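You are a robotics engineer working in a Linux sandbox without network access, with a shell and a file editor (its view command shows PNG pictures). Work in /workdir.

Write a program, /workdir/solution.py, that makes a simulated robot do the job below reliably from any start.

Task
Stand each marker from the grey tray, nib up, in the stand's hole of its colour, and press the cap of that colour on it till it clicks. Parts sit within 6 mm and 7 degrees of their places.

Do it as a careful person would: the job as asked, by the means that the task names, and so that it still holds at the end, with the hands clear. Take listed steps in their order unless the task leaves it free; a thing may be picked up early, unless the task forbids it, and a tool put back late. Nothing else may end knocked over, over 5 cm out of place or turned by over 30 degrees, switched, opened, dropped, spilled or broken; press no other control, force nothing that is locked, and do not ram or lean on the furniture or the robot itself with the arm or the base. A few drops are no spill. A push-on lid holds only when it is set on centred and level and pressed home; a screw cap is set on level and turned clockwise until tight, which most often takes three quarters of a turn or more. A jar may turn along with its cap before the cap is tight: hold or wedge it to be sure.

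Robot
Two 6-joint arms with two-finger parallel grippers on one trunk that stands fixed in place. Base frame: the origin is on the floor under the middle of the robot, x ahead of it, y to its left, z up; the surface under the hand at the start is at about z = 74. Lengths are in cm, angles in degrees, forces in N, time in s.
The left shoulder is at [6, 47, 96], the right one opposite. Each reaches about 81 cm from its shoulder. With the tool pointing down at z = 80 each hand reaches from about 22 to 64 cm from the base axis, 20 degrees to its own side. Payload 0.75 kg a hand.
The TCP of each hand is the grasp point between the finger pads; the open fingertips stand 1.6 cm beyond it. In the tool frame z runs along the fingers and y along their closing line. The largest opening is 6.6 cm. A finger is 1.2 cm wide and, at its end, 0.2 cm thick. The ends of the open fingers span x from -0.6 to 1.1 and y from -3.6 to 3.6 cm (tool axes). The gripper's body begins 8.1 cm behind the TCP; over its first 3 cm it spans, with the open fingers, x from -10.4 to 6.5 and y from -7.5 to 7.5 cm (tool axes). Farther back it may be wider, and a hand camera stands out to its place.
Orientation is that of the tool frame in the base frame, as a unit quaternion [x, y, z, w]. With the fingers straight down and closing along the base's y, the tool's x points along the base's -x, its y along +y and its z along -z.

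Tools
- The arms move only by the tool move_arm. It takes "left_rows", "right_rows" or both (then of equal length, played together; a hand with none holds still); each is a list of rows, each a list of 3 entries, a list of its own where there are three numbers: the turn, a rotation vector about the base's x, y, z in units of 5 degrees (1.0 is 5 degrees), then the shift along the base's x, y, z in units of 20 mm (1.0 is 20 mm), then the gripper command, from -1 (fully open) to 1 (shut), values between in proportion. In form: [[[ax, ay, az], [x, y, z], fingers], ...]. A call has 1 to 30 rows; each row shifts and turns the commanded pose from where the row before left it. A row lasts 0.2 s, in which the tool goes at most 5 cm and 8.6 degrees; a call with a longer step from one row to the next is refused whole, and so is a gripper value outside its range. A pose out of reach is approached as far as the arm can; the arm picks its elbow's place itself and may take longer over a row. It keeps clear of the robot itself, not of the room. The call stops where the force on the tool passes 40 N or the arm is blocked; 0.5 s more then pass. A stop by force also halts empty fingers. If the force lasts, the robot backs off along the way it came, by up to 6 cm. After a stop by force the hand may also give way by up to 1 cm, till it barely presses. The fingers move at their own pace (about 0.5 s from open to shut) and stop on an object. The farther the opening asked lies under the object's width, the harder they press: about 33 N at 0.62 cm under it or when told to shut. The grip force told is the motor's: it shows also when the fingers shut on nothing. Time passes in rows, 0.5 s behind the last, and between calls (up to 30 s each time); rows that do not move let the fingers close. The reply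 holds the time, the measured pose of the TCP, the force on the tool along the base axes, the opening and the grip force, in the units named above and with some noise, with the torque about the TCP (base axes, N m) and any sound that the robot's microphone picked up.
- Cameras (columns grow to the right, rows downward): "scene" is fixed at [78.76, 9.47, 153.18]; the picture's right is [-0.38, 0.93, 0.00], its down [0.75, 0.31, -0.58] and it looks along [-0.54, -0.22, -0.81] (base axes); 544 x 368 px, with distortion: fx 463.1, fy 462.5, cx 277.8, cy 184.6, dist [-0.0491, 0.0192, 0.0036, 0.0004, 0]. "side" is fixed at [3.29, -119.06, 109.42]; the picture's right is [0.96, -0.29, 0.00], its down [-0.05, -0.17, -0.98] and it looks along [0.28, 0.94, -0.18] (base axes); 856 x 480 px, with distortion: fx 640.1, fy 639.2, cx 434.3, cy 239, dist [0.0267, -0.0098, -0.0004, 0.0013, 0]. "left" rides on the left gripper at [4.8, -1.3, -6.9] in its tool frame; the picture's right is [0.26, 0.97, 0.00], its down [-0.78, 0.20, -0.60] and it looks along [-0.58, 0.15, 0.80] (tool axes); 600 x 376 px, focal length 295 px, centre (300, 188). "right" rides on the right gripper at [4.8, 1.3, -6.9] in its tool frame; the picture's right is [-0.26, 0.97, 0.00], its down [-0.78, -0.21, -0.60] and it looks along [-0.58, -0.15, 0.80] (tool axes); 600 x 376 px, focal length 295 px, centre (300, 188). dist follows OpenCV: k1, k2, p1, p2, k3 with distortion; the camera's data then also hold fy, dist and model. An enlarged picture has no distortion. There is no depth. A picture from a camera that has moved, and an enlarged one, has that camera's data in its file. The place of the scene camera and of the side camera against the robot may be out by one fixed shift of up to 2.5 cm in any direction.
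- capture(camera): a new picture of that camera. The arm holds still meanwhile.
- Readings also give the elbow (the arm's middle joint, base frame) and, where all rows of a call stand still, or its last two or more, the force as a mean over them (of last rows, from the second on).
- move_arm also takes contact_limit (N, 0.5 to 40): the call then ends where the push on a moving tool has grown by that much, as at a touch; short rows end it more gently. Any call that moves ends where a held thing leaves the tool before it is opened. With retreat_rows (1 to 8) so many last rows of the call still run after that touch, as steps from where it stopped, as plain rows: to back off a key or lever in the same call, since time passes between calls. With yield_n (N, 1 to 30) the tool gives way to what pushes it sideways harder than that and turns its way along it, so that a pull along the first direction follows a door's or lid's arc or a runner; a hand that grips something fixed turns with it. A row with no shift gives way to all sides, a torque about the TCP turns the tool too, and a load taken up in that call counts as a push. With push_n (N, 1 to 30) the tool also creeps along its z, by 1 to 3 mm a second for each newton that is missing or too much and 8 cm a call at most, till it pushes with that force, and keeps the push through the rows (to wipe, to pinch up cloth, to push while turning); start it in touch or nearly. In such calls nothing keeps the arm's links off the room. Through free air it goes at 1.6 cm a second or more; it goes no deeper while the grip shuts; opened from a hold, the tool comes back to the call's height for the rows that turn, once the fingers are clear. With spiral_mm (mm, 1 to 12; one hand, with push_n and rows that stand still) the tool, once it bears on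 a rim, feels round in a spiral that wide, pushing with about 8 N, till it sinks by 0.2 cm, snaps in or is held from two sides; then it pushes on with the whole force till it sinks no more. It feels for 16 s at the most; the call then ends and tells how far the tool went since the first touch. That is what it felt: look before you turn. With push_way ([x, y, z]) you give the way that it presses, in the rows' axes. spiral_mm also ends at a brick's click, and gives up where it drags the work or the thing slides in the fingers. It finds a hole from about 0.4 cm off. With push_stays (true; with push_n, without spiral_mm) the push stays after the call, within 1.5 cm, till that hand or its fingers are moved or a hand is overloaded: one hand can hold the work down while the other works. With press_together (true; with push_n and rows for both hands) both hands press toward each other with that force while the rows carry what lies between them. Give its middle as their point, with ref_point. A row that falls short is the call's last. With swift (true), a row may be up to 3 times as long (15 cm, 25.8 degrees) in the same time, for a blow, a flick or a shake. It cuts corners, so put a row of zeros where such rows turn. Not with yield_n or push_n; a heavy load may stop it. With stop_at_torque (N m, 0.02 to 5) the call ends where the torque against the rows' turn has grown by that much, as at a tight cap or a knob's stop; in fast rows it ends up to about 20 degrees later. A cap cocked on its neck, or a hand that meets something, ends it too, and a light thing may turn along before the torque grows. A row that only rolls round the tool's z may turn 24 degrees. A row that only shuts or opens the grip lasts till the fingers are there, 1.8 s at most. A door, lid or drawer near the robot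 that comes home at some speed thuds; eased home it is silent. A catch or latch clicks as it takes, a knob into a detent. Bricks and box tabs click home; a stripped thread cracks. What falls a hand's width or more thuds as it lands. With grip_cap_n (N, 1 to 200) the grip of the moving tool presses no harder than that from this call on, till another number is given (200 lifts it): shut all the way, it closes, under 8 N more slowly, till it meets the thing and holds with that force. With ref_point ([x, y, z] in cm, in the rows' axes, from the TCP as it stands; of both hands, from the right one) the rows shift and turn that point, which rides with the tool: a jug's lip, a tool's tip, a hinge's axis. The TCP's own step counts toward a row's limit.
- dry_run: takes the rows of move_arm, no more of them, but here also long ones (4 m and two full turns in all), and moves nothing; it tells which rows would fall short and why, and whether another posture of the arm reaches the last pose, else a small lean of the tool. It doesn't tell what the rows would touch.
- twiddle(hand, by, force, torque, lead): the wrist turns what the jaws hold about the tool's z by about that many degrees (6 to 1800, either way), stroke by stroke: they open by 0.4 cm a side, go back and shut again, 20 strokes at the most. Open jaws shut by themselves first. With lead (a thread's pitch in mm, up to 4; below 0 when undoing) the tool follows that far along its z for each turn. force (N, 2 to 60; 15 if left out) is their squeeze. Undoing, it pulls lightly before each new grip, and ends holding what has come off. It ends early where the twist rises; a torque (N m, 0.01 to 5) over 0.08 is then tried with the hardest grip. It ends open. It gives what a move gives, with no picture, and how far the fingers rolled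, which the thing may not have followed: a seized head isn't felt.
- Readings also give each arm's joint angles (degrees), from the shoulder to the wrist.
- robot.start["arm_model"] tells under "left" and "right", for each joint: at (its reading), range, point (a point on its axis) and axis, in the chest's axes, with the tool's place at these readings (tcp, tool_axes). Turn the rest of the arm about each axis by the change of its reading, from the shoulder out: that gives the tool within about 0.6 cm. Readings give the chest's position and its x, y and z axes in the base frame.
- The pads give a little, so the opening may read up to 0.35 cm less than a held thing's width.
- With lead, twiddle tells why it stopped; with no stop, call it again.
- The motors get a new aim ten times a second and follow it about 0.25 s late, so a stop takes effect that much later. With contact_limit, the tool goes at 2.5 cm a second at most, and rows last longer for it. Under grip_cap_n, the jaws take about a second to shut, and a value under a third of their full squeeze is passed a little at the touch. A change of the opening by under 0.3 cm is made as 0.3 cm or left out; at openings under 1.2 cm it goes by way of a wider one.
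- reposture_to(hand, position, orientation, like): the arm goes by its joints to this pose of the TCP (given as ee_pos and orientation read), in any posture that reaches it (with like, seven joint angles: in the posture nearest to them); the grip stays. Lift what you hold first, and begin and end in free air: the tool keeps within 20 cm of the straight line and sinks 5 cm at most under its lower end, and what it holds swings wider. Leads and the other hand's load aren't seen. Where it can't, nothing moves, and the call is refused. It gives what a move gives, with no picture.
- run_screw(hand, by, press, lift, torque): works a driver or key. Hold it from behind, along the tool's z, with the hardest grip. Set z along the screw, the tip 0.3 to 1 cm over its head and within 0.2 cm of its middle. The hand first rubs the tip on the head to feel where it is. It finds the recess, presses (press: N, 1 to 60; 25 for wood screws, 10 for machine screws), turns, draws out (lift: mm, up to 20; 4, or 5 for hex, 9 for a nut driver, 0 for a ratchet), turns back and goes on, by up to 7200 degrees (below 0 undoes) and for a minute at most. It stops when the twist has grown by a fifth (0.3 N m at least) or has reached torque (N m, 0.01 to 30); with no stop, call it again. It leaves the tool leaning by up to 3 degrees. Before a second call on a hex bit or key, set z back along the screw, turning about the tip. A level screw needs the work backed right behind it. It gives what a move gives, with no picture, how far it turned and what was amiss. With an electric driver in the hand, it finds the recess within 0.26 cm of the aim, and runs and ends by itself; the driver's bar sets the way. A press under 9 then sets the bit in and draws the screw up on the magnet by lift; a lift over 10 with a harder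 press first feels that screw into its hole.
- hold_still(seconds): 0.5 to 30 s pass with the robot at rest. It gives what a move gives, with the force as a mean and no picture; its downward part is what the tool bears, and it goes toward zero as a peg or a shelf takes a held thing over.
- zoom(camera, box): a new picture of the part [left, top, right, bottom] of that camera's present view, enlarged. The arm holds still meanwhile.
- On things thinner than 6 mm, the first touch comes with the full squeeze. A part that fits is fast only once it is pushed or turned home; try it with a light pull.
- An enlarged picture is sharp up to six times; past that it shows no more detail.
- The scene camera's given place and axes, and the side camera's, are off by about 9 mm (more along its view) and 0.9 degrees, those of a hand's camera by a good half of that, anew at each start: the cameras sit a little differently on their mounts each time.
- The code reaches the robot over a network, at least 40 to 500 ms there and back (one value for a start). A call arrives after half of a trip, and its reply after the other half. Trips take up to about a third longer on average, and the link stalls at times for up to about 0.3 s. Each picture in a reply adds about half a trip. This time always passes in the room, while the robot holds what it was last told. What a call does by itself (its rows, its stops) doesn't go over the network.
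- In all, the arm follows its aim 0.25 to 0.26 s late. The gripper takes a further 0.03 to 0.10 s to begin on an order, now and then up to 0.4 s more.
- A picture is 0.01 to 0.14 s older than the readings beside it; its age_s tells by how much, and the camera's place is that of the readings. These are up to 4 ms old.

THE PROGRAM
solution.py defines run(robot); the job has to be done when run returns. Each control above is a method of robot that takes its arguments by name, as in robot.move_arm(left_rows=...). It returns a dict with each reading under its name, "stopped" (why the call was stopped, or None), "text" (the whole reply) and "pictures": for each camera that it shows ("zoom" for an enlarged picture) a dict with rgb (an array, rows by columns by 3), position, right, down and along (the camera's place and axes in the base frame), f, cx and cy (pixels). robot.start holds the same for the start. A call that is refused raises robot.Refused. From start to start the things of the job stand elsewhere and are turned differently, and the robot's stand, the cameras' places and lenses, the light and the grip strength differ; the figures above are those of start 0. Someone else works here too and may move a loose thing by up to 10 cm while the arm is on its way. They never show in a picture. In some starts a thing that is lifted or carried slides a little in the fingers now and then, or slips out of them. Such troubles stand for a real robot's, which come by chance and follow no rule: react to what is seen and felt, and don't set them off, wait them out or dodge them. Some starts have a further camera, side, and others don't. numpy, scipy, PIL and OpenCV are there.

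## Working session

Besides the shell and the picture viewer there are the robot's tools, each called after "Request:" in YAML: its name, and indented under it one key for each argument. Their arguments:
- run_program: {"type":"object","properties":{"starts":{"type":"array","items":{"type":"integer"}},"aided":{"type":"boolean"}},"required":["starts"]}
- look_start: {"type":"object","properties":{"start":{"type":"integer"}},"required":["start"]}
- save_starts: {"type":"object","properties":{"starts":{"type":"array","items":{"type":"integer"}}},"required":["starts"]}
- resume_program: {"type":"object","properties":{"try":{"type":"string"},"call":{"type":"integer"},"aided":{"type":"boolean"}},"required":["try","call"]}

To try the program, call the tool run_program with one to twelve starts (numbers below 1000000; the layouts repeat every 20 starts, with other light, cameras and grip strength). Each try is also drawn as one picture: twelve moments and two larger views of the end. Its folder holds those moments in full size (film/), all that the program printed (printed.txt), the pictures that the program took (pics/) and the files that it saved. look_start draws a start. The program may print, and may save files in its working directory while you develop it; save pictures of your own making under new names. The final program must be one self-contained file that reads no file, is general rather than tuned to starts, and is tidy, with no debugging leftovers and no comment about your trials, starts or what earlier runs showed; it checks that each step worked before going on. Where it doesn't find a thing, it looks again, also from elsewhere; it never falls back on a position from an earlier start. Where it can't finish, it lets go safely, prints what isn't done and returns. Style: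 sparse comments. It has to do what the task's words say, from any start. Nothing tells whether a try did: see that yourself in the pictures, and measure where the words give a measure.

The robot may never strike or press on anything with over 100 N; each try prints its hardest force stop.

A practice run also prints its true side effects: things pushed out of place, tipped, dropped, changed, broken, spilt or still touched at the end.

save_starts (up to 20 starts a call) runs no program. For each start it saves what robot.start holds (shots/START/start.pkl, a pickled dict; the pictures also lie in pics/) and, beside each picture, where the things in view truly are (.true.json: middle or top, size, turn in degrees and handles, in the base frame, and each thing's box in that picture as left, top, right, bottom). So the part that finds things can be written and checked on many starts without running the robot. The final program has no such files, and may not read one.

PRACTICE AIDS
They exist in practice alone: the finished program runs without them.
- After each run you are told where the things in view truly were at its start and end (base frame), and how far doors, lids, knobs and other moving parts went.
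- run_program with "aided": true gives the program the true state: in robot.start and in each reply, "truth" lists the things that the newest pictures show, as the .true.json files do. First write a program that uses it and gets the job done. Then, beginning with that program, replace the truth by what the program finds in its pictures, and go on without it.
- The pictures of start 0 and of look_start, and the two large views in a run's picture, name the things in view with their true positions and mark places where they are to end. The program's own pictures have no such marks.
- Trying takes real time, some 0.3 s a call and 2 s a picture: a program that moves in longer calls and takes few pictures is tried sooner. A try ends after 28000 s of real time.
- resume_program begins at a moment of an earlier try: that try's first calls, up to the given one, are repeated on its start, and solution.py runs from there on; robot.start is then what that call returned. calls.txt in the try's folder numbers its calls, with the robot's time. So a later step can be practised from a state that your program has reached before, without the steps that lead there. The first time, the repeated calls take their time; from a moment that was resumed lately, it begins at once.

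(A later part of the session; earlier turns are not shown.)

View /workdir/view/a.png

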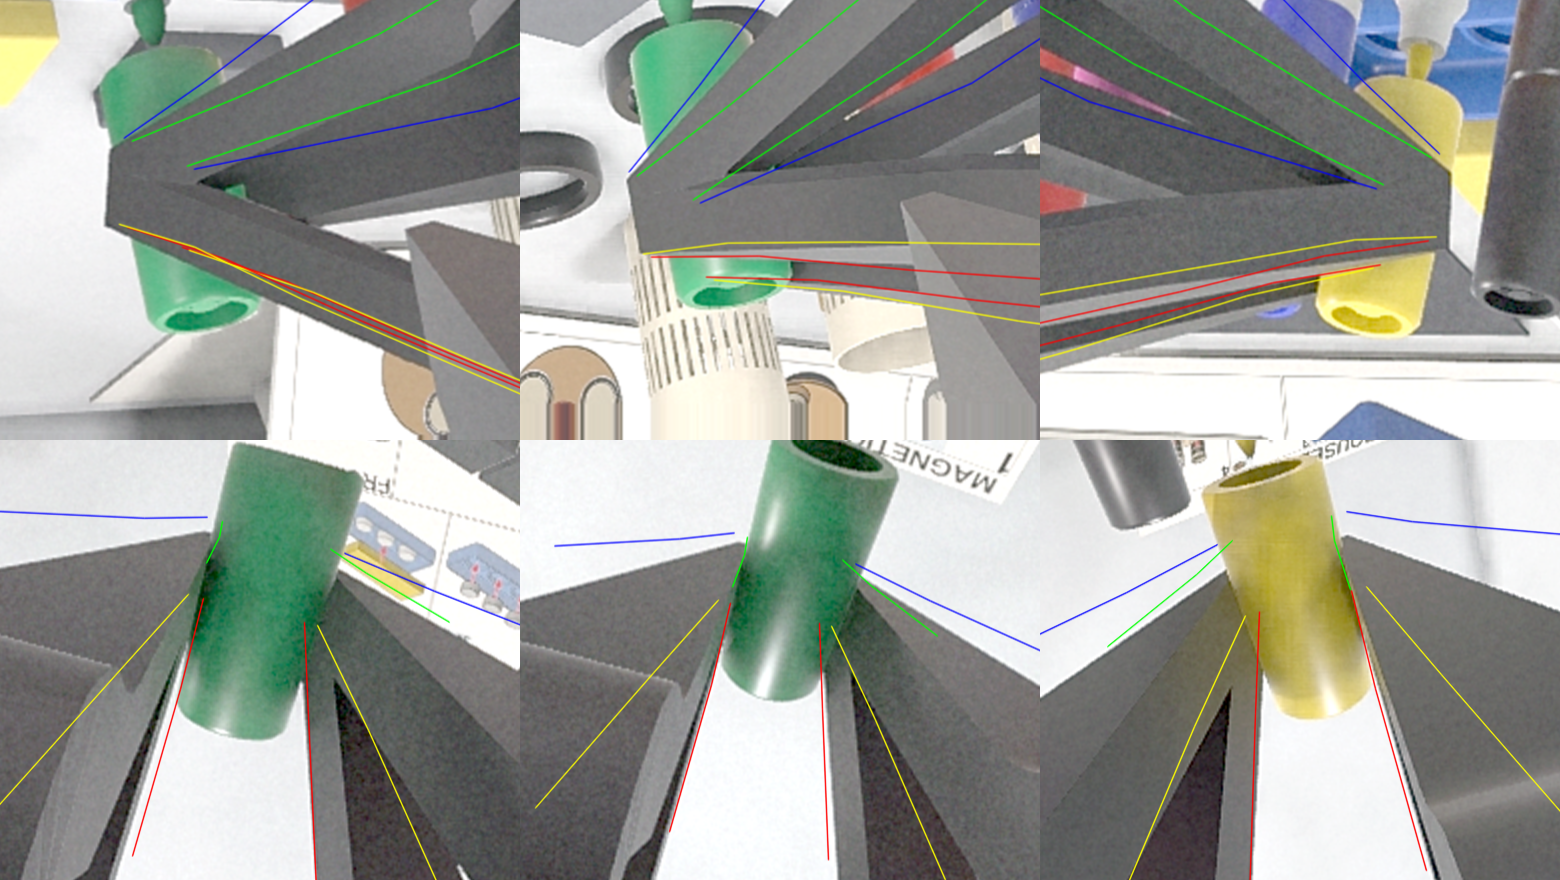

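```bash
cd /workdir; ls; wc -l src/*.py; cat src/a_kin.py
```

```text
__pycache__
dev
mk.sh
mont.py
mt.py
pics
runs
shots
solution.py
src
start0
tr.py
view
  266 src/a_kin.py
  223 src/b_see.py
  105 src/c_parts.py
  214 src/d_plan.py
  101 src/e_find.py
  161 src/f_work.py
  298 src/g_job.py
 1368 total
"""Stands eight markers nib up in their stand and presses the caps on.

Both arms first calibrate themselves on the coloured rings of the stand. Markers and caps
are then found by fitting their known shapes to the hand cameras' pictures. One arm works
while the other watches. Lengths are in cm, angles in radians.
"""
import itertools
from collections import namedtuple

import cv2
import numpy as np
from numpy import degrees as deg, radians as rad
from numpy.linalg import norm
from scipy.optimize import least_squares
from scipy.spatial.transform import Rotation

UP = np.array([0., 0., 1.])


def rot_y(a):
    c, s = np.cos(a), np.sin(a)
    return np.array([[c, 0, s], [0, 1, 0], [-s, 0, c]])


def rot_z(a):
    c, s = np.cos(a), np.sin(a)
    return np.array([[c, -s, 0], [s, c, 0], [0, 0, 1]])


def turn(v):
    return cv2.Rodrigues(np.array(v, float))[0]


def turn_of(R):
    return Rotation.from_matrix(R).as_rotvec()


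def unit(v):
    return v / (norm(v, axis=-1, keepdims=True) + 1e-12)


def wrap(a):
    return (a + np.pi) % (2 * np.pi) - np.pi


def heading(v):
    return np.arctan2(v[1], v[0])


def level(a):
    return np.array([np.cos(a), np.sin(a), 0.])


def circle(n):
    a = np.arange(n) * 2 * np.pi / n
    return np.stack([np.cos(a), np.sin(a), 0 * a], 1)


def grid(*axes):
    return np.stack(np.meshgrid(*axes, indexing='ij'), -1)


def tool_axes(azimuth, pitch, roll=0.):
    """The tool points along azimuth, pitch below the horizontal, with its camera underneath."""
    return rot_z(azimuth) @ rot_y(np.pi / 2 + pitch) @ rot_z(roll)


class Trouble(Exception):
    """A step did not work out."""


# ---------------------------------------------------------------- arms

UPPER_ARM, FOREARM, HAND, BEND = np.hypot(30, 6), 30., 19.97, np.arctan2(6, 30)
LOWEST = rad([-172, -100, 27, -171, 14, -171])
HIGHEST = rad([172, 67, 170, 171, 122, 171])
FRICTION, LOAD_FRICTION = rad([.12, .2, .42, .2, .2, .25]), rad([0, .07, 0, 0, 0, 0])
SAG = rad([0, .135, .08, 1.2, .2, 0])
COMPLIANCE = rad([.22, .22, .2, 1.07, .46, 1.5])
JOINT_STEP, JOINT_SCATTER = rad([.03, .03, .04, .08, .06, .15]), rad([.07, .12, .18, .22, .16, .25])
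OPEN = 6.6
# Sections of a finger: z, least and greatest x, and its inner and outer face counted from the opening.
FINGER = np.array([[1.55, -.15, .95, 0, .2], [0, -.65, 1.35, .1, .9], [-2, -1.5, 1.9, .3, 1.9],
                   [-5, -2.7, 3.1, .6, 2.9], [-7.7, -2.2, 2.2, .6, 2.9]])


def finger_corners(width, side):
    return np.array([[(x, side * (width / 2 + y), z) for x, y in ((x0, y0), (x1, y0), (x1, y1), (x0, y1))]
                     for z, x0, x1, y0, y1 in FINGER])


class Arm:
    """Joint-space control of one arm. All poses are true ones: readings plus calibration."""

    def __init__(self, robot, name):
        self.robot, self.name = robot, name
        self.side = 1 if name == 'left' else -1
        self.shoulder = np.array([6., 47. * self.side, 96.])
        self.offset = np.zeros(6)
        self.mount = np.zeros(6)
        self.opening = OPEN
        self.held = None
        self.other = None
        self.clicked = False
        self.read(robot.start)
        self.aim = self.reading
        self.read_camera(robot.start['pictures'][name])

    def frames(self, q):
        base = rot_z(q[0])
        elbow = self.shoulder + base @ rot_y(q[1] + BEND)[:, 2] * UPPER_ARM
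        fore = base @ rot_y(q[1] + q[2])
        wrist = elbow + fore[:, 2] * FOREARM
        rolled = fore @ rot_z(q[3])
        R = rolled @ rot_y(q[4]) @ rot_z(q[5])
        axes = np.array([UP, base[:, 1], base[:, 1], fore[:, 2], rolled[:, 1], R[:, 2]])
        pivots = np.array([self.shoulder, self.shoulder, elbow, wrist, wrist, wrist])
        return wrist + R[:, 2] * HAND, R, axes, pivots

    def pose(self, q=None):
        return self.frames(self.q if q is None else q)[:2]

    def jacobian(self, q, point=np.zeros(3)):
        p, R, axes, pivots = self.frames(q)
        return np.vstack([np.cross(axes, p + R @ point - pivots).T, axes.T])

    def solve(self, p, R):
        w = p - R[:, 2] * HAND - self.shoulder
        c = (w @ w - UPPER_ARM ** 2 - FOREARM ** 2) / (2 * UPPER_ARM * FOREARM)
        if abs(c) >= 1:
            return None
        b = np.arccos(c)
        lean = np.arctan2(norm(w[:2]), w[2]) - np.arctan2(FOREARM * np.sin(b), UPPER_ARM + FOREARM * c)
        M = (rot_z(heading(w)) @ rot_y(lean + b)).T @ R
        q = np.array([heading(w), lean - BEND, b + BEND, np.arctan2(M[1, 2], M[0, 2]),
                      np.arccos(np.clip(M[2, 2], -1, 1)), np.arctan2(M[2, 1], -M[2, 0])])
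        return q if (q - self.offset > LOWEST).all() and (q - self.offset < HIGHEST).all() else None

    def load(self, q):
        p, R, axes, pivots = self.frames(q)
        elbow, wrist = pivots[2], pivots[3]
        torque = np.zeros(6)
        for last, centre, kg in ((1, (self.shoulder + elbow) / 2, .8), (2, .4 * elbow + .6 * wrist, .95),
                                 (4, wrist + 8 * R[:, 2], .85)):
            torque[:last + 1] += (axes * np.cross(centre - pivots, UP)).sum(1)[:last + 1] * .098 * kg
        return torque

    @property
    def q(self):
        return self.reading + self.offset

    def read(self, reply):
        n, s = self.name, -self.side
        q = rad(np.delete(reply[n + '_joint angles'], 2)) * [s, 1, 1, s, 1, s]
        p, R = self.pose(q)
        miss = np.r_[reply[n + '_ee_pos'] - p, turn_of(Rotation.from_quat(reply[n + '_orientation']).as_matrix() @ R.T)]
        w = np.repeat([1 / .015, 1 / rad(.06)], 3)
        J = self.jacobian(q) * w[:, None]
        self.reading = q + np.linalg.solve(J.T @ J + np.eye(6) / rad(.05) ** 2, J.T @ (miss * w))
        self.width = reply[n + '_gripper_width']
        self.clicked |= any(sound in str(reply.get('heard')) for sound in ('snap', 'click'))

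    def read_camera(self, picture):
        p, R = self.pose(self.reading)
        axes, place = camera_frame(picture)
        self.camera = R.T @ axes, R.T @ (place - p)
        self.lens = picture['f'], np.array([picture['cx'], picture['cy']]), np.array(picture['rgb'].shape[1::-1])
        self.tint = tint_of(picture['rgb'])

    def camera_pose(self, p, R):
        axes, place = self.camera
        return R @ axes @ turn(self.mount[:3]), p + R @ (place + self.mount[3:])

    def view_pose(self, target, R, distance):
        """The joint angles that show the target above the fingers from that distance, or None."""
        axes, place = self.camera
        return self.solve(target - R @ (place + axes @ unit(np.array([0, -.3, 1])) * distance), R)

    def follow(self, path, opening=None, rest=2, lead=1.):
        """Runs through joint positions, one to a row. Each joint is led by its friction and let go at the end."""
        if opening is not None:
            self.opening = opening
        last, way = self.q, np.zeros(6)
        aim = self.aim
        aims = [aim + SAG * self.load(last)]
        for q in path:
            moves = np.abs(q - last) > JOINT_STEP
            way, last = np.where(moves, np.sign(q - last), way), np.where(moves, q, last)
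            aim, load = np.where(moves, q - self.offset, aim), self.load(q)
            slack = lead * way * (FRICTION + LOAD_FRICTION * np.abs(load))
            aims.append(aim + SAG * load + slack)
        reply = self.send(aims + aims[-1:] * rest + [aim + SAG * self.load(last)])
        self.aim = self.reading if reply['stopped'] else aim + .5 * np.abs(way) * (self.reading - aim)
        return reply

    def send(self, aims):
        fingers = float(np.clip(1 - 2 * self.opening / OPEN, -1, 1))
        poses = [self.pose(q) for q in aims]
        rows = []
        for (p0, R0), (p1, R1) in zip(poses, poses[1:]):
            spin, shift = deg(turn_of(R1 @ R0.T)) / 5, (p1 - p0) / 2
            n = int(max(norm(spin) / 1.65, norm(shift) / 2.4)) + 1
            rows += [[(spin / n).tolist(), (shift / n).tolist(), fingers]] * n
        parts = -(-len(rows) // 30)
        for i in range(parts):
            part = rows[i * len(rows) // parts:(i + 1) * len(rows) // parts]
            reply = self.robot.move_arm(**{self.name + '_rows': part})
            self.read(reply)
            if reply['stopped']:
                break
        return reply

    def sweep(self, q0, q1, step=3.):
        n = int(max(norm(self.pose(q1)[0] - self.pose(q0)[0]) / step, norm(q1 - q0) / rad(2 * step))) + 2
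        return [q0 + (q1 - q0) * t * t * (3 - 2 * t) for t in np.arange(1, n + 1) / n]

    def line(self, p1, R1, step=1.):
        p0, R0 = self.pose()
        spin = turn_of(R1 @ R0.T)
        n = int(max(norm(p1 - p0) / step, norm(spin) / rad(4 * step))) + 1
        path = [self.solve(p0 + (p1 - p0) * t, turn(spin * t) @ R0) for t in np.arange(1, n + 1) / n]
        if any(q is None for q in path):
            raise Trouble('a pose is out of reach')
        return path

    def settle(self, p, R, point=np.zeros(3), within=.1, tries=7):
        """Corrects the pose until that point of the tool is in place, moving as few joints as will do."""
        for left in range(tries, -1, -1):
            p0, R0 = self.pose()
            miss = np.r_[p + R @ point - p0 - R0 @ point, 3 * turn_of(R @ R0.T)]
            if norm(miss) < within or not left:
                return norm(miss) < 3 * within
            J = self.jacobian(self.q, point) * np.repeat([1, 3], 3)[:, None]
            scatter = (JOINT_SCATTER * norm(J, axis=0)) ** 2
            steps = [np.linalg.lstsq(np.vstack([J * used, np.eye(6)]), np.r_[miss, np.zeros(6)], rcond=None)[0]
                     for used in itertools.product((0, 1), repeat=6)]
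            step = min(steps, key=lambda s: norm(J @ s - miss) ** 2 + (scatter @ (np.abs(s) > 1e-6) if s.any() else 9))
            self.follow([self.q + step], lead=.85)

    def press(self, point, most):
        """Pushes down with that point of the tool, harder and harder, till a click is heard."""
        aim, force = self.aim + SAG * self.load(self.q), 0
        give = COMPLIANCE * (self.jacobian(self.q, point)[:3].T @ -UP) / 100
        while force < most and not self.clicked:
            if self.send([aim + give * (force + more) for more in (0, 1.5, 3, 3)])['stopped']:
                self.aim = self.reading
                return
            force += 3
        self.send([aim + give * force * share for share in (1, .7, .3, 0, 0)])

    def grip(self, opening):
        return self.follow([], opening, rest=1)

    def look(self, at=None, span=None):
        """A picture from the hand's camera, enlarged to show span cm around a point if one is given."""
        if at is None:
            picture = self.robot.capture(camera=self.name)['pictures'][self.name]
            self.tint = tint_of(picture['rgb'])
            return View(picture, self)
        R, t = self.camera_pose(*self.pose())
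        f, middle, size = self.lens
        ray = (at - t) @ R
        half = size / 2 * np.clip(span * f / ray[2] / size[1], 1 / 5, 1)
        pixel = np.clip(ray[:2] / ray[2] * f + middle, half, size - half)
        box = np.round(np.r_[pixel - half, pixel + half]).astype(int).tolist()
        return View(self.robot.zoom(camera=self.name, box=box)['pictures']['zoom'], self)
```

```bash
cd /workdir; cat src/b_see.py src/c_parts.py
```

```text
# ---------------------------------------------------------------- pictures

COLOURS = ['orange', 'purple', 'pink', 'yellow', 'green', 'red', 'blue', 'black']
# hue, its spread, least saturation
PAINT = {'red': (2, 13, .3), 'orange': (24, 12, .6), 'yellow': (50, 12, .42), 'green': (142, 30, .28),
         'blue': (234, 18, .28), 'purple': (266, 18, .28), 'pink': (327, 18, .28)}


def ramp(x, zero, one):
    return np.clip((x - zero) / (one - zero), 0, 1)


def likeness(rgb, colour):
    """From 0 to 1: how well white-balanced pixels match a colour."""
    hsv = cv2.cvtColor(rgb.reshape(-1, 1, 3), cv2.COLOR_RGB2HSV).reshape(rgb.shape)
    h, s, v = hsv[..., 0], hsv[..., 1], hsv[..., 2]
    if colour == 'black':
        return ramp(v, .5, .3) * ramp(s * v, .12, .07)
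    hue, spread, least = PAINT[colour]
    return ramp(np.abs((h - hue + 180) % 360 - 180), spread, .6 * spread) * ramp(s, least, least + .12) * ramp(v, .08, .16)


def strength(rgb, colour):
    """Like likeness, but without thresholds, so that it falls most steeply at a glossy part's very rim."""
    hsv = cv2.cvtColor(rgb.reshape(-1, 1, 3), cv2.COLOR_RGB2HSV).reshape(rgb.shape)
    h, s, v = hsv[..., 0], hsv[..., 1], hsv[..., 2]
    if colour == 'black':
        return ramp(np.log(v + .1), .1, -1.8) * ramp(s * v, .2, .06)
    hue, spread, _ = PAINT[colour]
    return ramp(np.abs((h - hue + 180) % 360 - 180), 1.6 * spread, .8 * spread) * s * v / (v + .05)


def white_of(rgb):
    x = rgb[::3, ::3].reshape(-1, 3).astype(np.float32) + 1
    grey = x[np.ptp(x, axis=1) < .3 * x.mean(1)]
    if len(grey) < 50:
        grey = x
    return np.median(grey[grey.mean(1) >= np.percentile(grey.mean(1), 80)], 0)


def tint_of(rgb):
    white = white_of(rgb)
    return white / white.mean()


def camera_frame(picture):
    axes = np.array([picture['right'], picture['down'], picture['along']]).T
    return Rotation.from_matrix(axes).as_matrix(), np.array(picture['position'], float)


class View:
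    """A white-balanced picture and the calibrated pose of its camera."""

    def __init__(self, picture, arm):
        self.rgb = picture['rgb'] / (arm.tint * white_of(picture['rgb']).mean())
        self.f, self.centre = picture['f'], np.array([picture['cx'], picture['cy']]) - .5
        self.size = np.array(self.rgb.shape[1::-1])
        self.arm, self.reading, self.width = arm, arm.reading, arm.width
        p, R = arm.pose(arm.reading)
        axes, place = camera_frame(picture)
        self.in_tool = R.T @ axes, R.T @ (place - p)
        self.locate(arm.offset, arm.mount)
        self.paints = {}
        self.free = np.ones(self.rgb.shape[:2], np.uint8)
        for hand in (arm, arm.other):
            self.cover_fingers(*hand.pose(), hand.width)

    def cover_fingers(self, p, R, width):
        for side in (1, -1):
            corners = p + finger_corners(width, side) @ R.T
            for X in map(np.vstack, zip(corners, corners[1:])):
                if ((X - self.t) @ self.R)[:, 2].min() > .3:
                    hull = cv2.convexHull(np.int32(np.clip(self.project(X), -2e4, 2e4)))
                    cv2.fillConvexPoly(self.free, hull, 0)
                    cv2.polylines(self.free, [hull], True, 0, 3 + int(.2 * self.scale(p)))

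    def locate(self, offset, mount):
        self.tool = p, R = self.arm.pose(self.reading + offset)
        self.R = R @ self.in_tool[0] @ turn(mount[:3])
        self.t = p + R @ (self.in_tool[1] + mount[3:])

    def project(self, X, R=None, t=None):
        Y = (X - (self.t if t is None else t)) @ (self.R if R is None else R)
        return Y[..., :2] / np.maximum(Y[..., 2:], .1) * self.f + self.centre

    def shows(self, uv, margin=3):
        return ((uv > margin) & (uv < self.size - 1 - margin)).all(-1)

    def clear(self, uv):
        return self.shows(uv) & (self.sample(uv, self.free) > 0)

    def scale(self, X):
        return self.f / np.maximum((X - self.t) @ self.R[:, 2], 1)

    def paint(self, colour):
        if colour not in self.paints:
            self.paints[colour] = likeness(self.rgb, colour)
        return self.paints[colour]

    def sample(self, uv, image=None):
        image = self.rgb if image is None else image
        flat = uv.reshape(-1, 2).astype(np.float32)
        padded = np.vstack([flat, np.zeros((-len(flat) % 512, 2), np.float32)]).reshape(-1, 512, 2)
        values = cv2.remap(image, padded, None, cv2.INTER_LINEAR, borderValue=0)
        return values.reshape((-1,) + image.shape[2:])[:len(flat)].reshape(uv.shape[:-1] + image.shape[2:])

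    def edges(self, uv, normals, colour, reach):
        """Seeks along the normals where the colour ends. Gives the places, which were found, and what lies outside."""
        steps = np.arange(-int(2 * reach) - 6, int(2 * reach) + 7) * .5
        lines = self.sample(uv[:, None] + normals[:, None] * steps[:, None])
        drop = cv2.filter2D(likeness(lines, colour), -1, np.float32([[1, 1, 1, 1, 0, -1, -1, -1, -1]]) / 4)[:, 6:-6]
        best = np.argmax(drop - .1 * (steps[6:-6] / reach) ** 2, 1)
        rows = np.arange(len(uv))
        window = lines[rows[:, None], best[:, None] + np.arange(1, 12)]
        outside = window[:, -2:].mean(1)
        step = window[:, :2].mean(1) - outside
        share = ((window - outside[:, None]) * step[:, None]).sum(2) / ((step ** 2).sum(1)[:, None] + 1e-6)
        fine = (share[:, 1:-1].sum(1) - 4.5) * .5
        found = uv + normals * (steps[best + 6] + fine - .15)[:, None]
        good = (drop[rows, best] > .4) & self.shows(found, 4) & (np.abs(fine) < 1.5) & (norm(step, axis=1) > .08)
        return found, good, outside

    def rims(self, uv, normals, colour, reach, inset):
        """Seeks along the normals where a part of that colour ends. Gives the places and which were found."""
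        span, depth = int(2 * reach) + 1, int(2 * inset) + 2
        steps = np.arange(-span - depth - 6, span + 7) * .5
        lines = self.sample(uv[:, None] + normals[:, None] * steps[:, None])
        kernel = np.float32([[.3, .7, 1, 1, .6, 0, -.6, -1, -1, -.7, -.3]]) / 3.6
        drop = cv2.filter2D(strength(lines, colour), -1, kernel)[:, depth + 6:-6]
        inside = likeness(lines, colour)[:, 6:-depth - 6]
        score = drop * inside * (1 - .3 * np.linspace(-1, 1, 2 * span + 1) ** 2)
        score[:, 1:-1] *= (drop[:, 1:-1] >= drop[:, :-2]) & (drop[:, 1:-1] >= drop[:, 2:])
        rows, best = np.arange(len(uv)), score[:, 1:-1].argmax(1) + 1
        before, peak, after = (drop[rows, best + i] for i in (-1, 0, 1))
        fine = np.clip(.5 * (after - before) / (2 * peak - before - after + 1e-6), -.5, .5)
        return uv + normals * .5 * (best - span + fine)[:, None], score[rows, best] > .06


# ---------------------------------------------------------------- the stand

# The stand's frame lies on the tray's floor, under the middle of the holes.
FLOOR = 74.4
HOLES = np.array([[(i // 4 - .5) * 4.6, (i % 4 - 1.5) * 4.8, 4.5 + i // 4 * 1.585] for i in range(8)])
RING_OUTER, RING_INNER = (1.714, 1.74), (1.08, 1.134)


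def on_stand(stand, X):
    """From the stand's frame (x, y, z, yaw) to the base frame."""
    return X @ rot_z(stand[3]).T + stand[:3]


def seek_stand(view, around, span, yaws, cell=.25):
    """The pose at which the pattern of coloured rings matches the picture best, and the score."""
    offsets = np.arange(-span - 10, span + 10, cell)
    n, edge = len(offsets), int(10 / cell)
    r = norm(grid(*[np.arange(-8, 9) * cell] * 2), axis=-1)
    annulus = np.float32((r > 1) & (r < 1.8))
    maps = []
    for colour, hole in zip(COLOURS[:7], HOLES):
        plane = grid(offsets + around[0], offsets + around[1], [around[2] + hole[2]])[:, :, 0]
        match = cv2.filter2D(likeness(view.sample(view.project(plane)), colour), -1, annulus / annulus.sum())
        maps.append(np.sqrt(np.maximum(match, 0)))
    best = 0, None
    for yaw in yaws:
        cells = np.round(HOLES @ rot_z(yaw).T / cell).astype(int)
        score = sum(m[edge + i:n - edge + i, edge + j:n - edge + j] for m, (i, j, _) in zip(maps, cells))
        i, j = np.unravel_index(score.argmax(), score.shape)
        if score[i, j] > best[0]:
            best = score[i, j], np.array([around[0] + offsets[edge + i], around[1] + offsets[edge + j], around[2], yaw])
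    return best


def sight_stand(view, stand):
    """Fits the rings' edges. Gives the pixels of the holes' middles and which rings were well seen, or None."""
    R, t = view.R, view.t
    rim = circle(36)
    for reach in (10, 7, 4, 2.5, 2):
        points, pixels, normals, seen = [], [], [], np.zeros(8)
        for i, colour in enumerate(COLOURS):
            rims = [on_stand(stand, HOLES[i] + rim * r[i // 4]) for r in (RING_OUTER, RING_INNER)]
            outer, inner = (view.project(X, R, t) for X in rims)
            along = np.roll(outer, -1, 0) - np.roll(outer, 1, 0)
            n = unit(along[:, ::-1] * [1, -1])
            n *= np.sign(((outer - inner) * n).sum())
            wide = ((outer - inner) * n).sum(1) > 3.2
            for X, uv, way in [(rims[0], outer, n), (rims[1], inner, -n)][:1 if reach > 3 else 2]:
                found, good, beyond = view.edges(uv, way, colour, reach)
                if reach < 3:
                    good &= wide & (beyond[:, 0] > 1.15 * beyond[:, 2]) & (beyond[:, 0] > .25)
                points.append(X[good]), pixels.append(found[good]), normals.append(way[good])
                seen[i] += good.sum()
        points, pixels, normals = map(np.vstack, (points, pixels, normals))
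        if len(points) < 40:
            return None

        def misses(x):
            return np.r_[((view.project(points, R @ turn(x[:3]), t + x[3:]) - pixels) * normals).sum(1), 10 * x[:3], .5 * x[3:]]
        fit = least_squares(misses, np.zeros(6), loss='cauchy', f_scale=reach / 5, xtol=1e-4)
        R, t = R @ turn(fit.x[:3]), t + fit.x[3:]
    if (seen > 20).sum() < 4 or np.median(np.abs(fit.fun)) > .45:
        return None
    return view.project(on_stand(stand, HOLES), R, t), seen > 20


def calibrate(arms, stand, sightings):
    """Fits the stand's pose, the joints' zero errors and the cameras' mounts to all sightings of the stand."""
    spread = np.r_[rad([1, .8, .8, 3, 1.5, 2.5]), rad([.5] * 3), [.5] * 3]

    def misses(x):
        out = [(x[2:3] - FLOOR) / .3, x[4:16] / spread, x[16:] / spread]
        for view, pixels, seen in sightings:
            own = x[4:].reshape(2, 12)[arms.index(view.arm)]
            view.locate(own[:6], own[6:])
            out.append((view.project(on_stand(x[:4], HOLES)) - pixels)[seen].ravel() / (view.f / 600))
        return np.concatenate(out)
    x = np.concatenate([stand] + [np.r_[arm.offset, arm.mount] for arm in arms])
    fit = least_squares(misses, x, x_scale=np.r_[1, 1, 1, .02, spread, spread], loss='soft_l1', f_scale=2, xtol=1e-5)
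    misses(fit.x)
    for arm, own in zip(arms, fit.x[4:].reshape(2, 12)):
        arm.offset, arm.mount = own[:6], own[6:]
    return fit.x[:4], np.sqrt(np.mean(fit.fun[25:] ** 2))


# ---------------------------------------------------------------- markers and caps

# Length, radius and coloured bands of the sketch and the whiteboard kind. A band is a list of
# (place along the axis, radius); the axis points up when the part is in its place.
SHAPES = {
    'marker': [(13., .72, [[(2.49, .71), (4.32, .71)], [(-6.49, .66), (-4.91, .74)], [(6.01, .19), (6.49, .08)]]),
               (11.54, .79, [[(1.71, .78), (3.31, .78)], [(-5.75, .71), (-4.9, .75)], [(5.28, .27), (5.75, .11)]])],
    'cap': [(3.12, .73, [[(-1.56, .755), (1.42, .685), (1.56, .55)]]),
            (3.4, .79, [[(-1.7, .815), (1.58, .755), (1.7, .64)]])]}


class Part:
    def __init__(self, kind, colour):
        self.kind, self.colour, self.name = kind, colour, colour + ' ' + kind
        self.length, self.radius, self.bands = SHAPES[kind][COLOURS.index(colour) // 4]
        self.band_middle = (self.bands[0][0][0] + self.bands[0][-1][0]) / 2
        self.centre = self.axis = None
        self.placed = False

    def at(self, s):
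        return self.centre + s * self.axis

    def outline(self, centre, axis, view, bands, gap):
        """Points round the coloured bands as this camera sees them: places on the axis, offsets from it, pixel normals."""
        places, offsets, tangents, outward = [], [], [], []
        for band in bands:
            s, r = np.array(band).T
            eye = unit(view.t - centre - s.mean() * axis)
            across = unit(np.cross(axis, eye))
            front = np.cross(across, axis)
            run = np.cumsum(np.r_[0, np.hypot(np.diff(s), np.diff(r))])
            t = np.linspace(.08, run[-1] - .08, int(run[-1] / gap) + 2)
            slope = np.interp(t + .02, run, np.c_[s, r] @ [1, 1j]) - np.interp(t - .02, run, np.c_[s, r] @ [1, 1j])
            for way in (across, -across):
                places.append(np.interp(t, run, s))
                offsets.append(np.outer(np.interp(t, run, r), way))
                tangents.append(np.outer(slope.real, axis) + np.outer(slope.imag, way))
                outward.append(np.tile(way, (len(t), 1)))
            for end, sign in ((0, -1), (-1, 1)):
                shows_face = abs(s[end]) > self.length / 2 - .1 and sign * axis @ eye > 0
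                bulge = -front if shows_face else front
                a = np.linspace(.6, np.pi - .6, int(2 * r[end] / gap) + 1)
                places.append(np.full(len(a), s[end]))
                offsets.append(r[end] * (np.outer(np.cos(a), across) + np.outer(np.sin(a), bulge)))
                tangents.append(np.outer(-np.sin(a), across) + np.outer(np.cos(a), bulge))
                outward.append(np.tile(sign * axis, (len(a), 1)))
        places, offsets = np.concatenate(places)[:, None], np.vstack(offsets)
        X = centre + places * axis + offsets
        uv = view.project(X)
        normals = unit(view.project(X + .01 * unit(np.vstack(tangents))) - uv)[:, ::-1] * [1, -1]
        normals *= np.sign(((view.project(X + .01 * np.vstack(outward)) - uv) * normals).sum(1))[:, None]
        return places, offsets, normals

    def match(self, views, starts, shifts, bands):
        """Tries each (centre, axis) with each shift. Gives the best score, from 0 to 1, and its pose."""
        best = -1, None, None
        for centre, axis in starts:
            contrast = seen = 0
            for view in views:
                places, offsets, normals = self.outline(centre, axis, view, bands, .5)
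                uv = view.project(centre + places * axis + offsets + shifts[:, None])
                step = normals * np.minimum(.22, norm(offsets, axis=1))[:, None] * view.scale(centre)
                paint, clear = view.paint(self.colour), view.clear(uv)
                contrast = contrast + clear * (view.sample(uv - step, paint) - view.sample(uv + step, paint))
                seen = seen + clear
            scores = (contrast / np.maximum(seen, 1)).mean(1)
            if scores.max() > best[0]:
                best = scores.max(), centre + shifts[scores.argmax()], axis
        return best

    def fit(self, views, centre, axis, prior, reaches=(.5, .4, .25, .14, .12), bands=None):
        """Refines a pose on the edges of the coloured bands. prior(centre, axis) gives further misses in sigmas."""
        for reach in reaches:
            found, shown = [], 0
            for view in views:
                places, offsets, normals = self.outline(centre, axis, view, bands or self.bands, .12)
                uv = view.project(centre + places * axis + offsets)
                scale = view.scale(centre + places * axis)
                pixels, good = view.rims(uv, normals, self.colour, max(2, reach * scale.mean()), .14 * scale.mean())
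                clear = view.clear(uv)
                good &= clear & view.clear(pixels)
                shown += clear.sum()
                found.append([view] + [x[good] for x in (places, offsets, normals, pixels, np.hypot(.5, .025 * scale))])
            basis = np.linalg.svd(axis[None])[2][1:]

            def misses(x):
                c, a = centre + x[:3], unit(axis + x[3:5] @ basis)
                edges = [((v.project(c + s * a + off + shift @ v.R.T[:2]) - uv) * n).sum(1) / sigma
                         for (v, s, off, n, uv, sigma), shift in zip(found, x[5:].reshape(-1, 2))]
                return np.concatenate([soften(e, 1 + 30 * reach ** 2) for e in edges] + [2 * prior(c, a), x[5:] / .04])
            result = least_squares(misses, np.zeros(5 + 2 * len(views)), xtol=1e-3, ftol=1e-3, max_nfev=15)
            centre, axis = centre + result.x[:3], unit(axis + result.x[3:5] @ basis)
        support = np.exp(-.5 * result.fun[:sum(len(f[1]) for f in found)] ** 2).sum()
        return Fit(support / max(shown, 20), centre, axis)


class Fit(namedtuple('Fit', 'quality centre axis')):
    def __gt__(self, other):
        return self.quality > other.quality


def soften(miss, scale):
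    return scale * np.sign(miss) * np.sqrt(np.log1p((miss / scale) ** 2))
```

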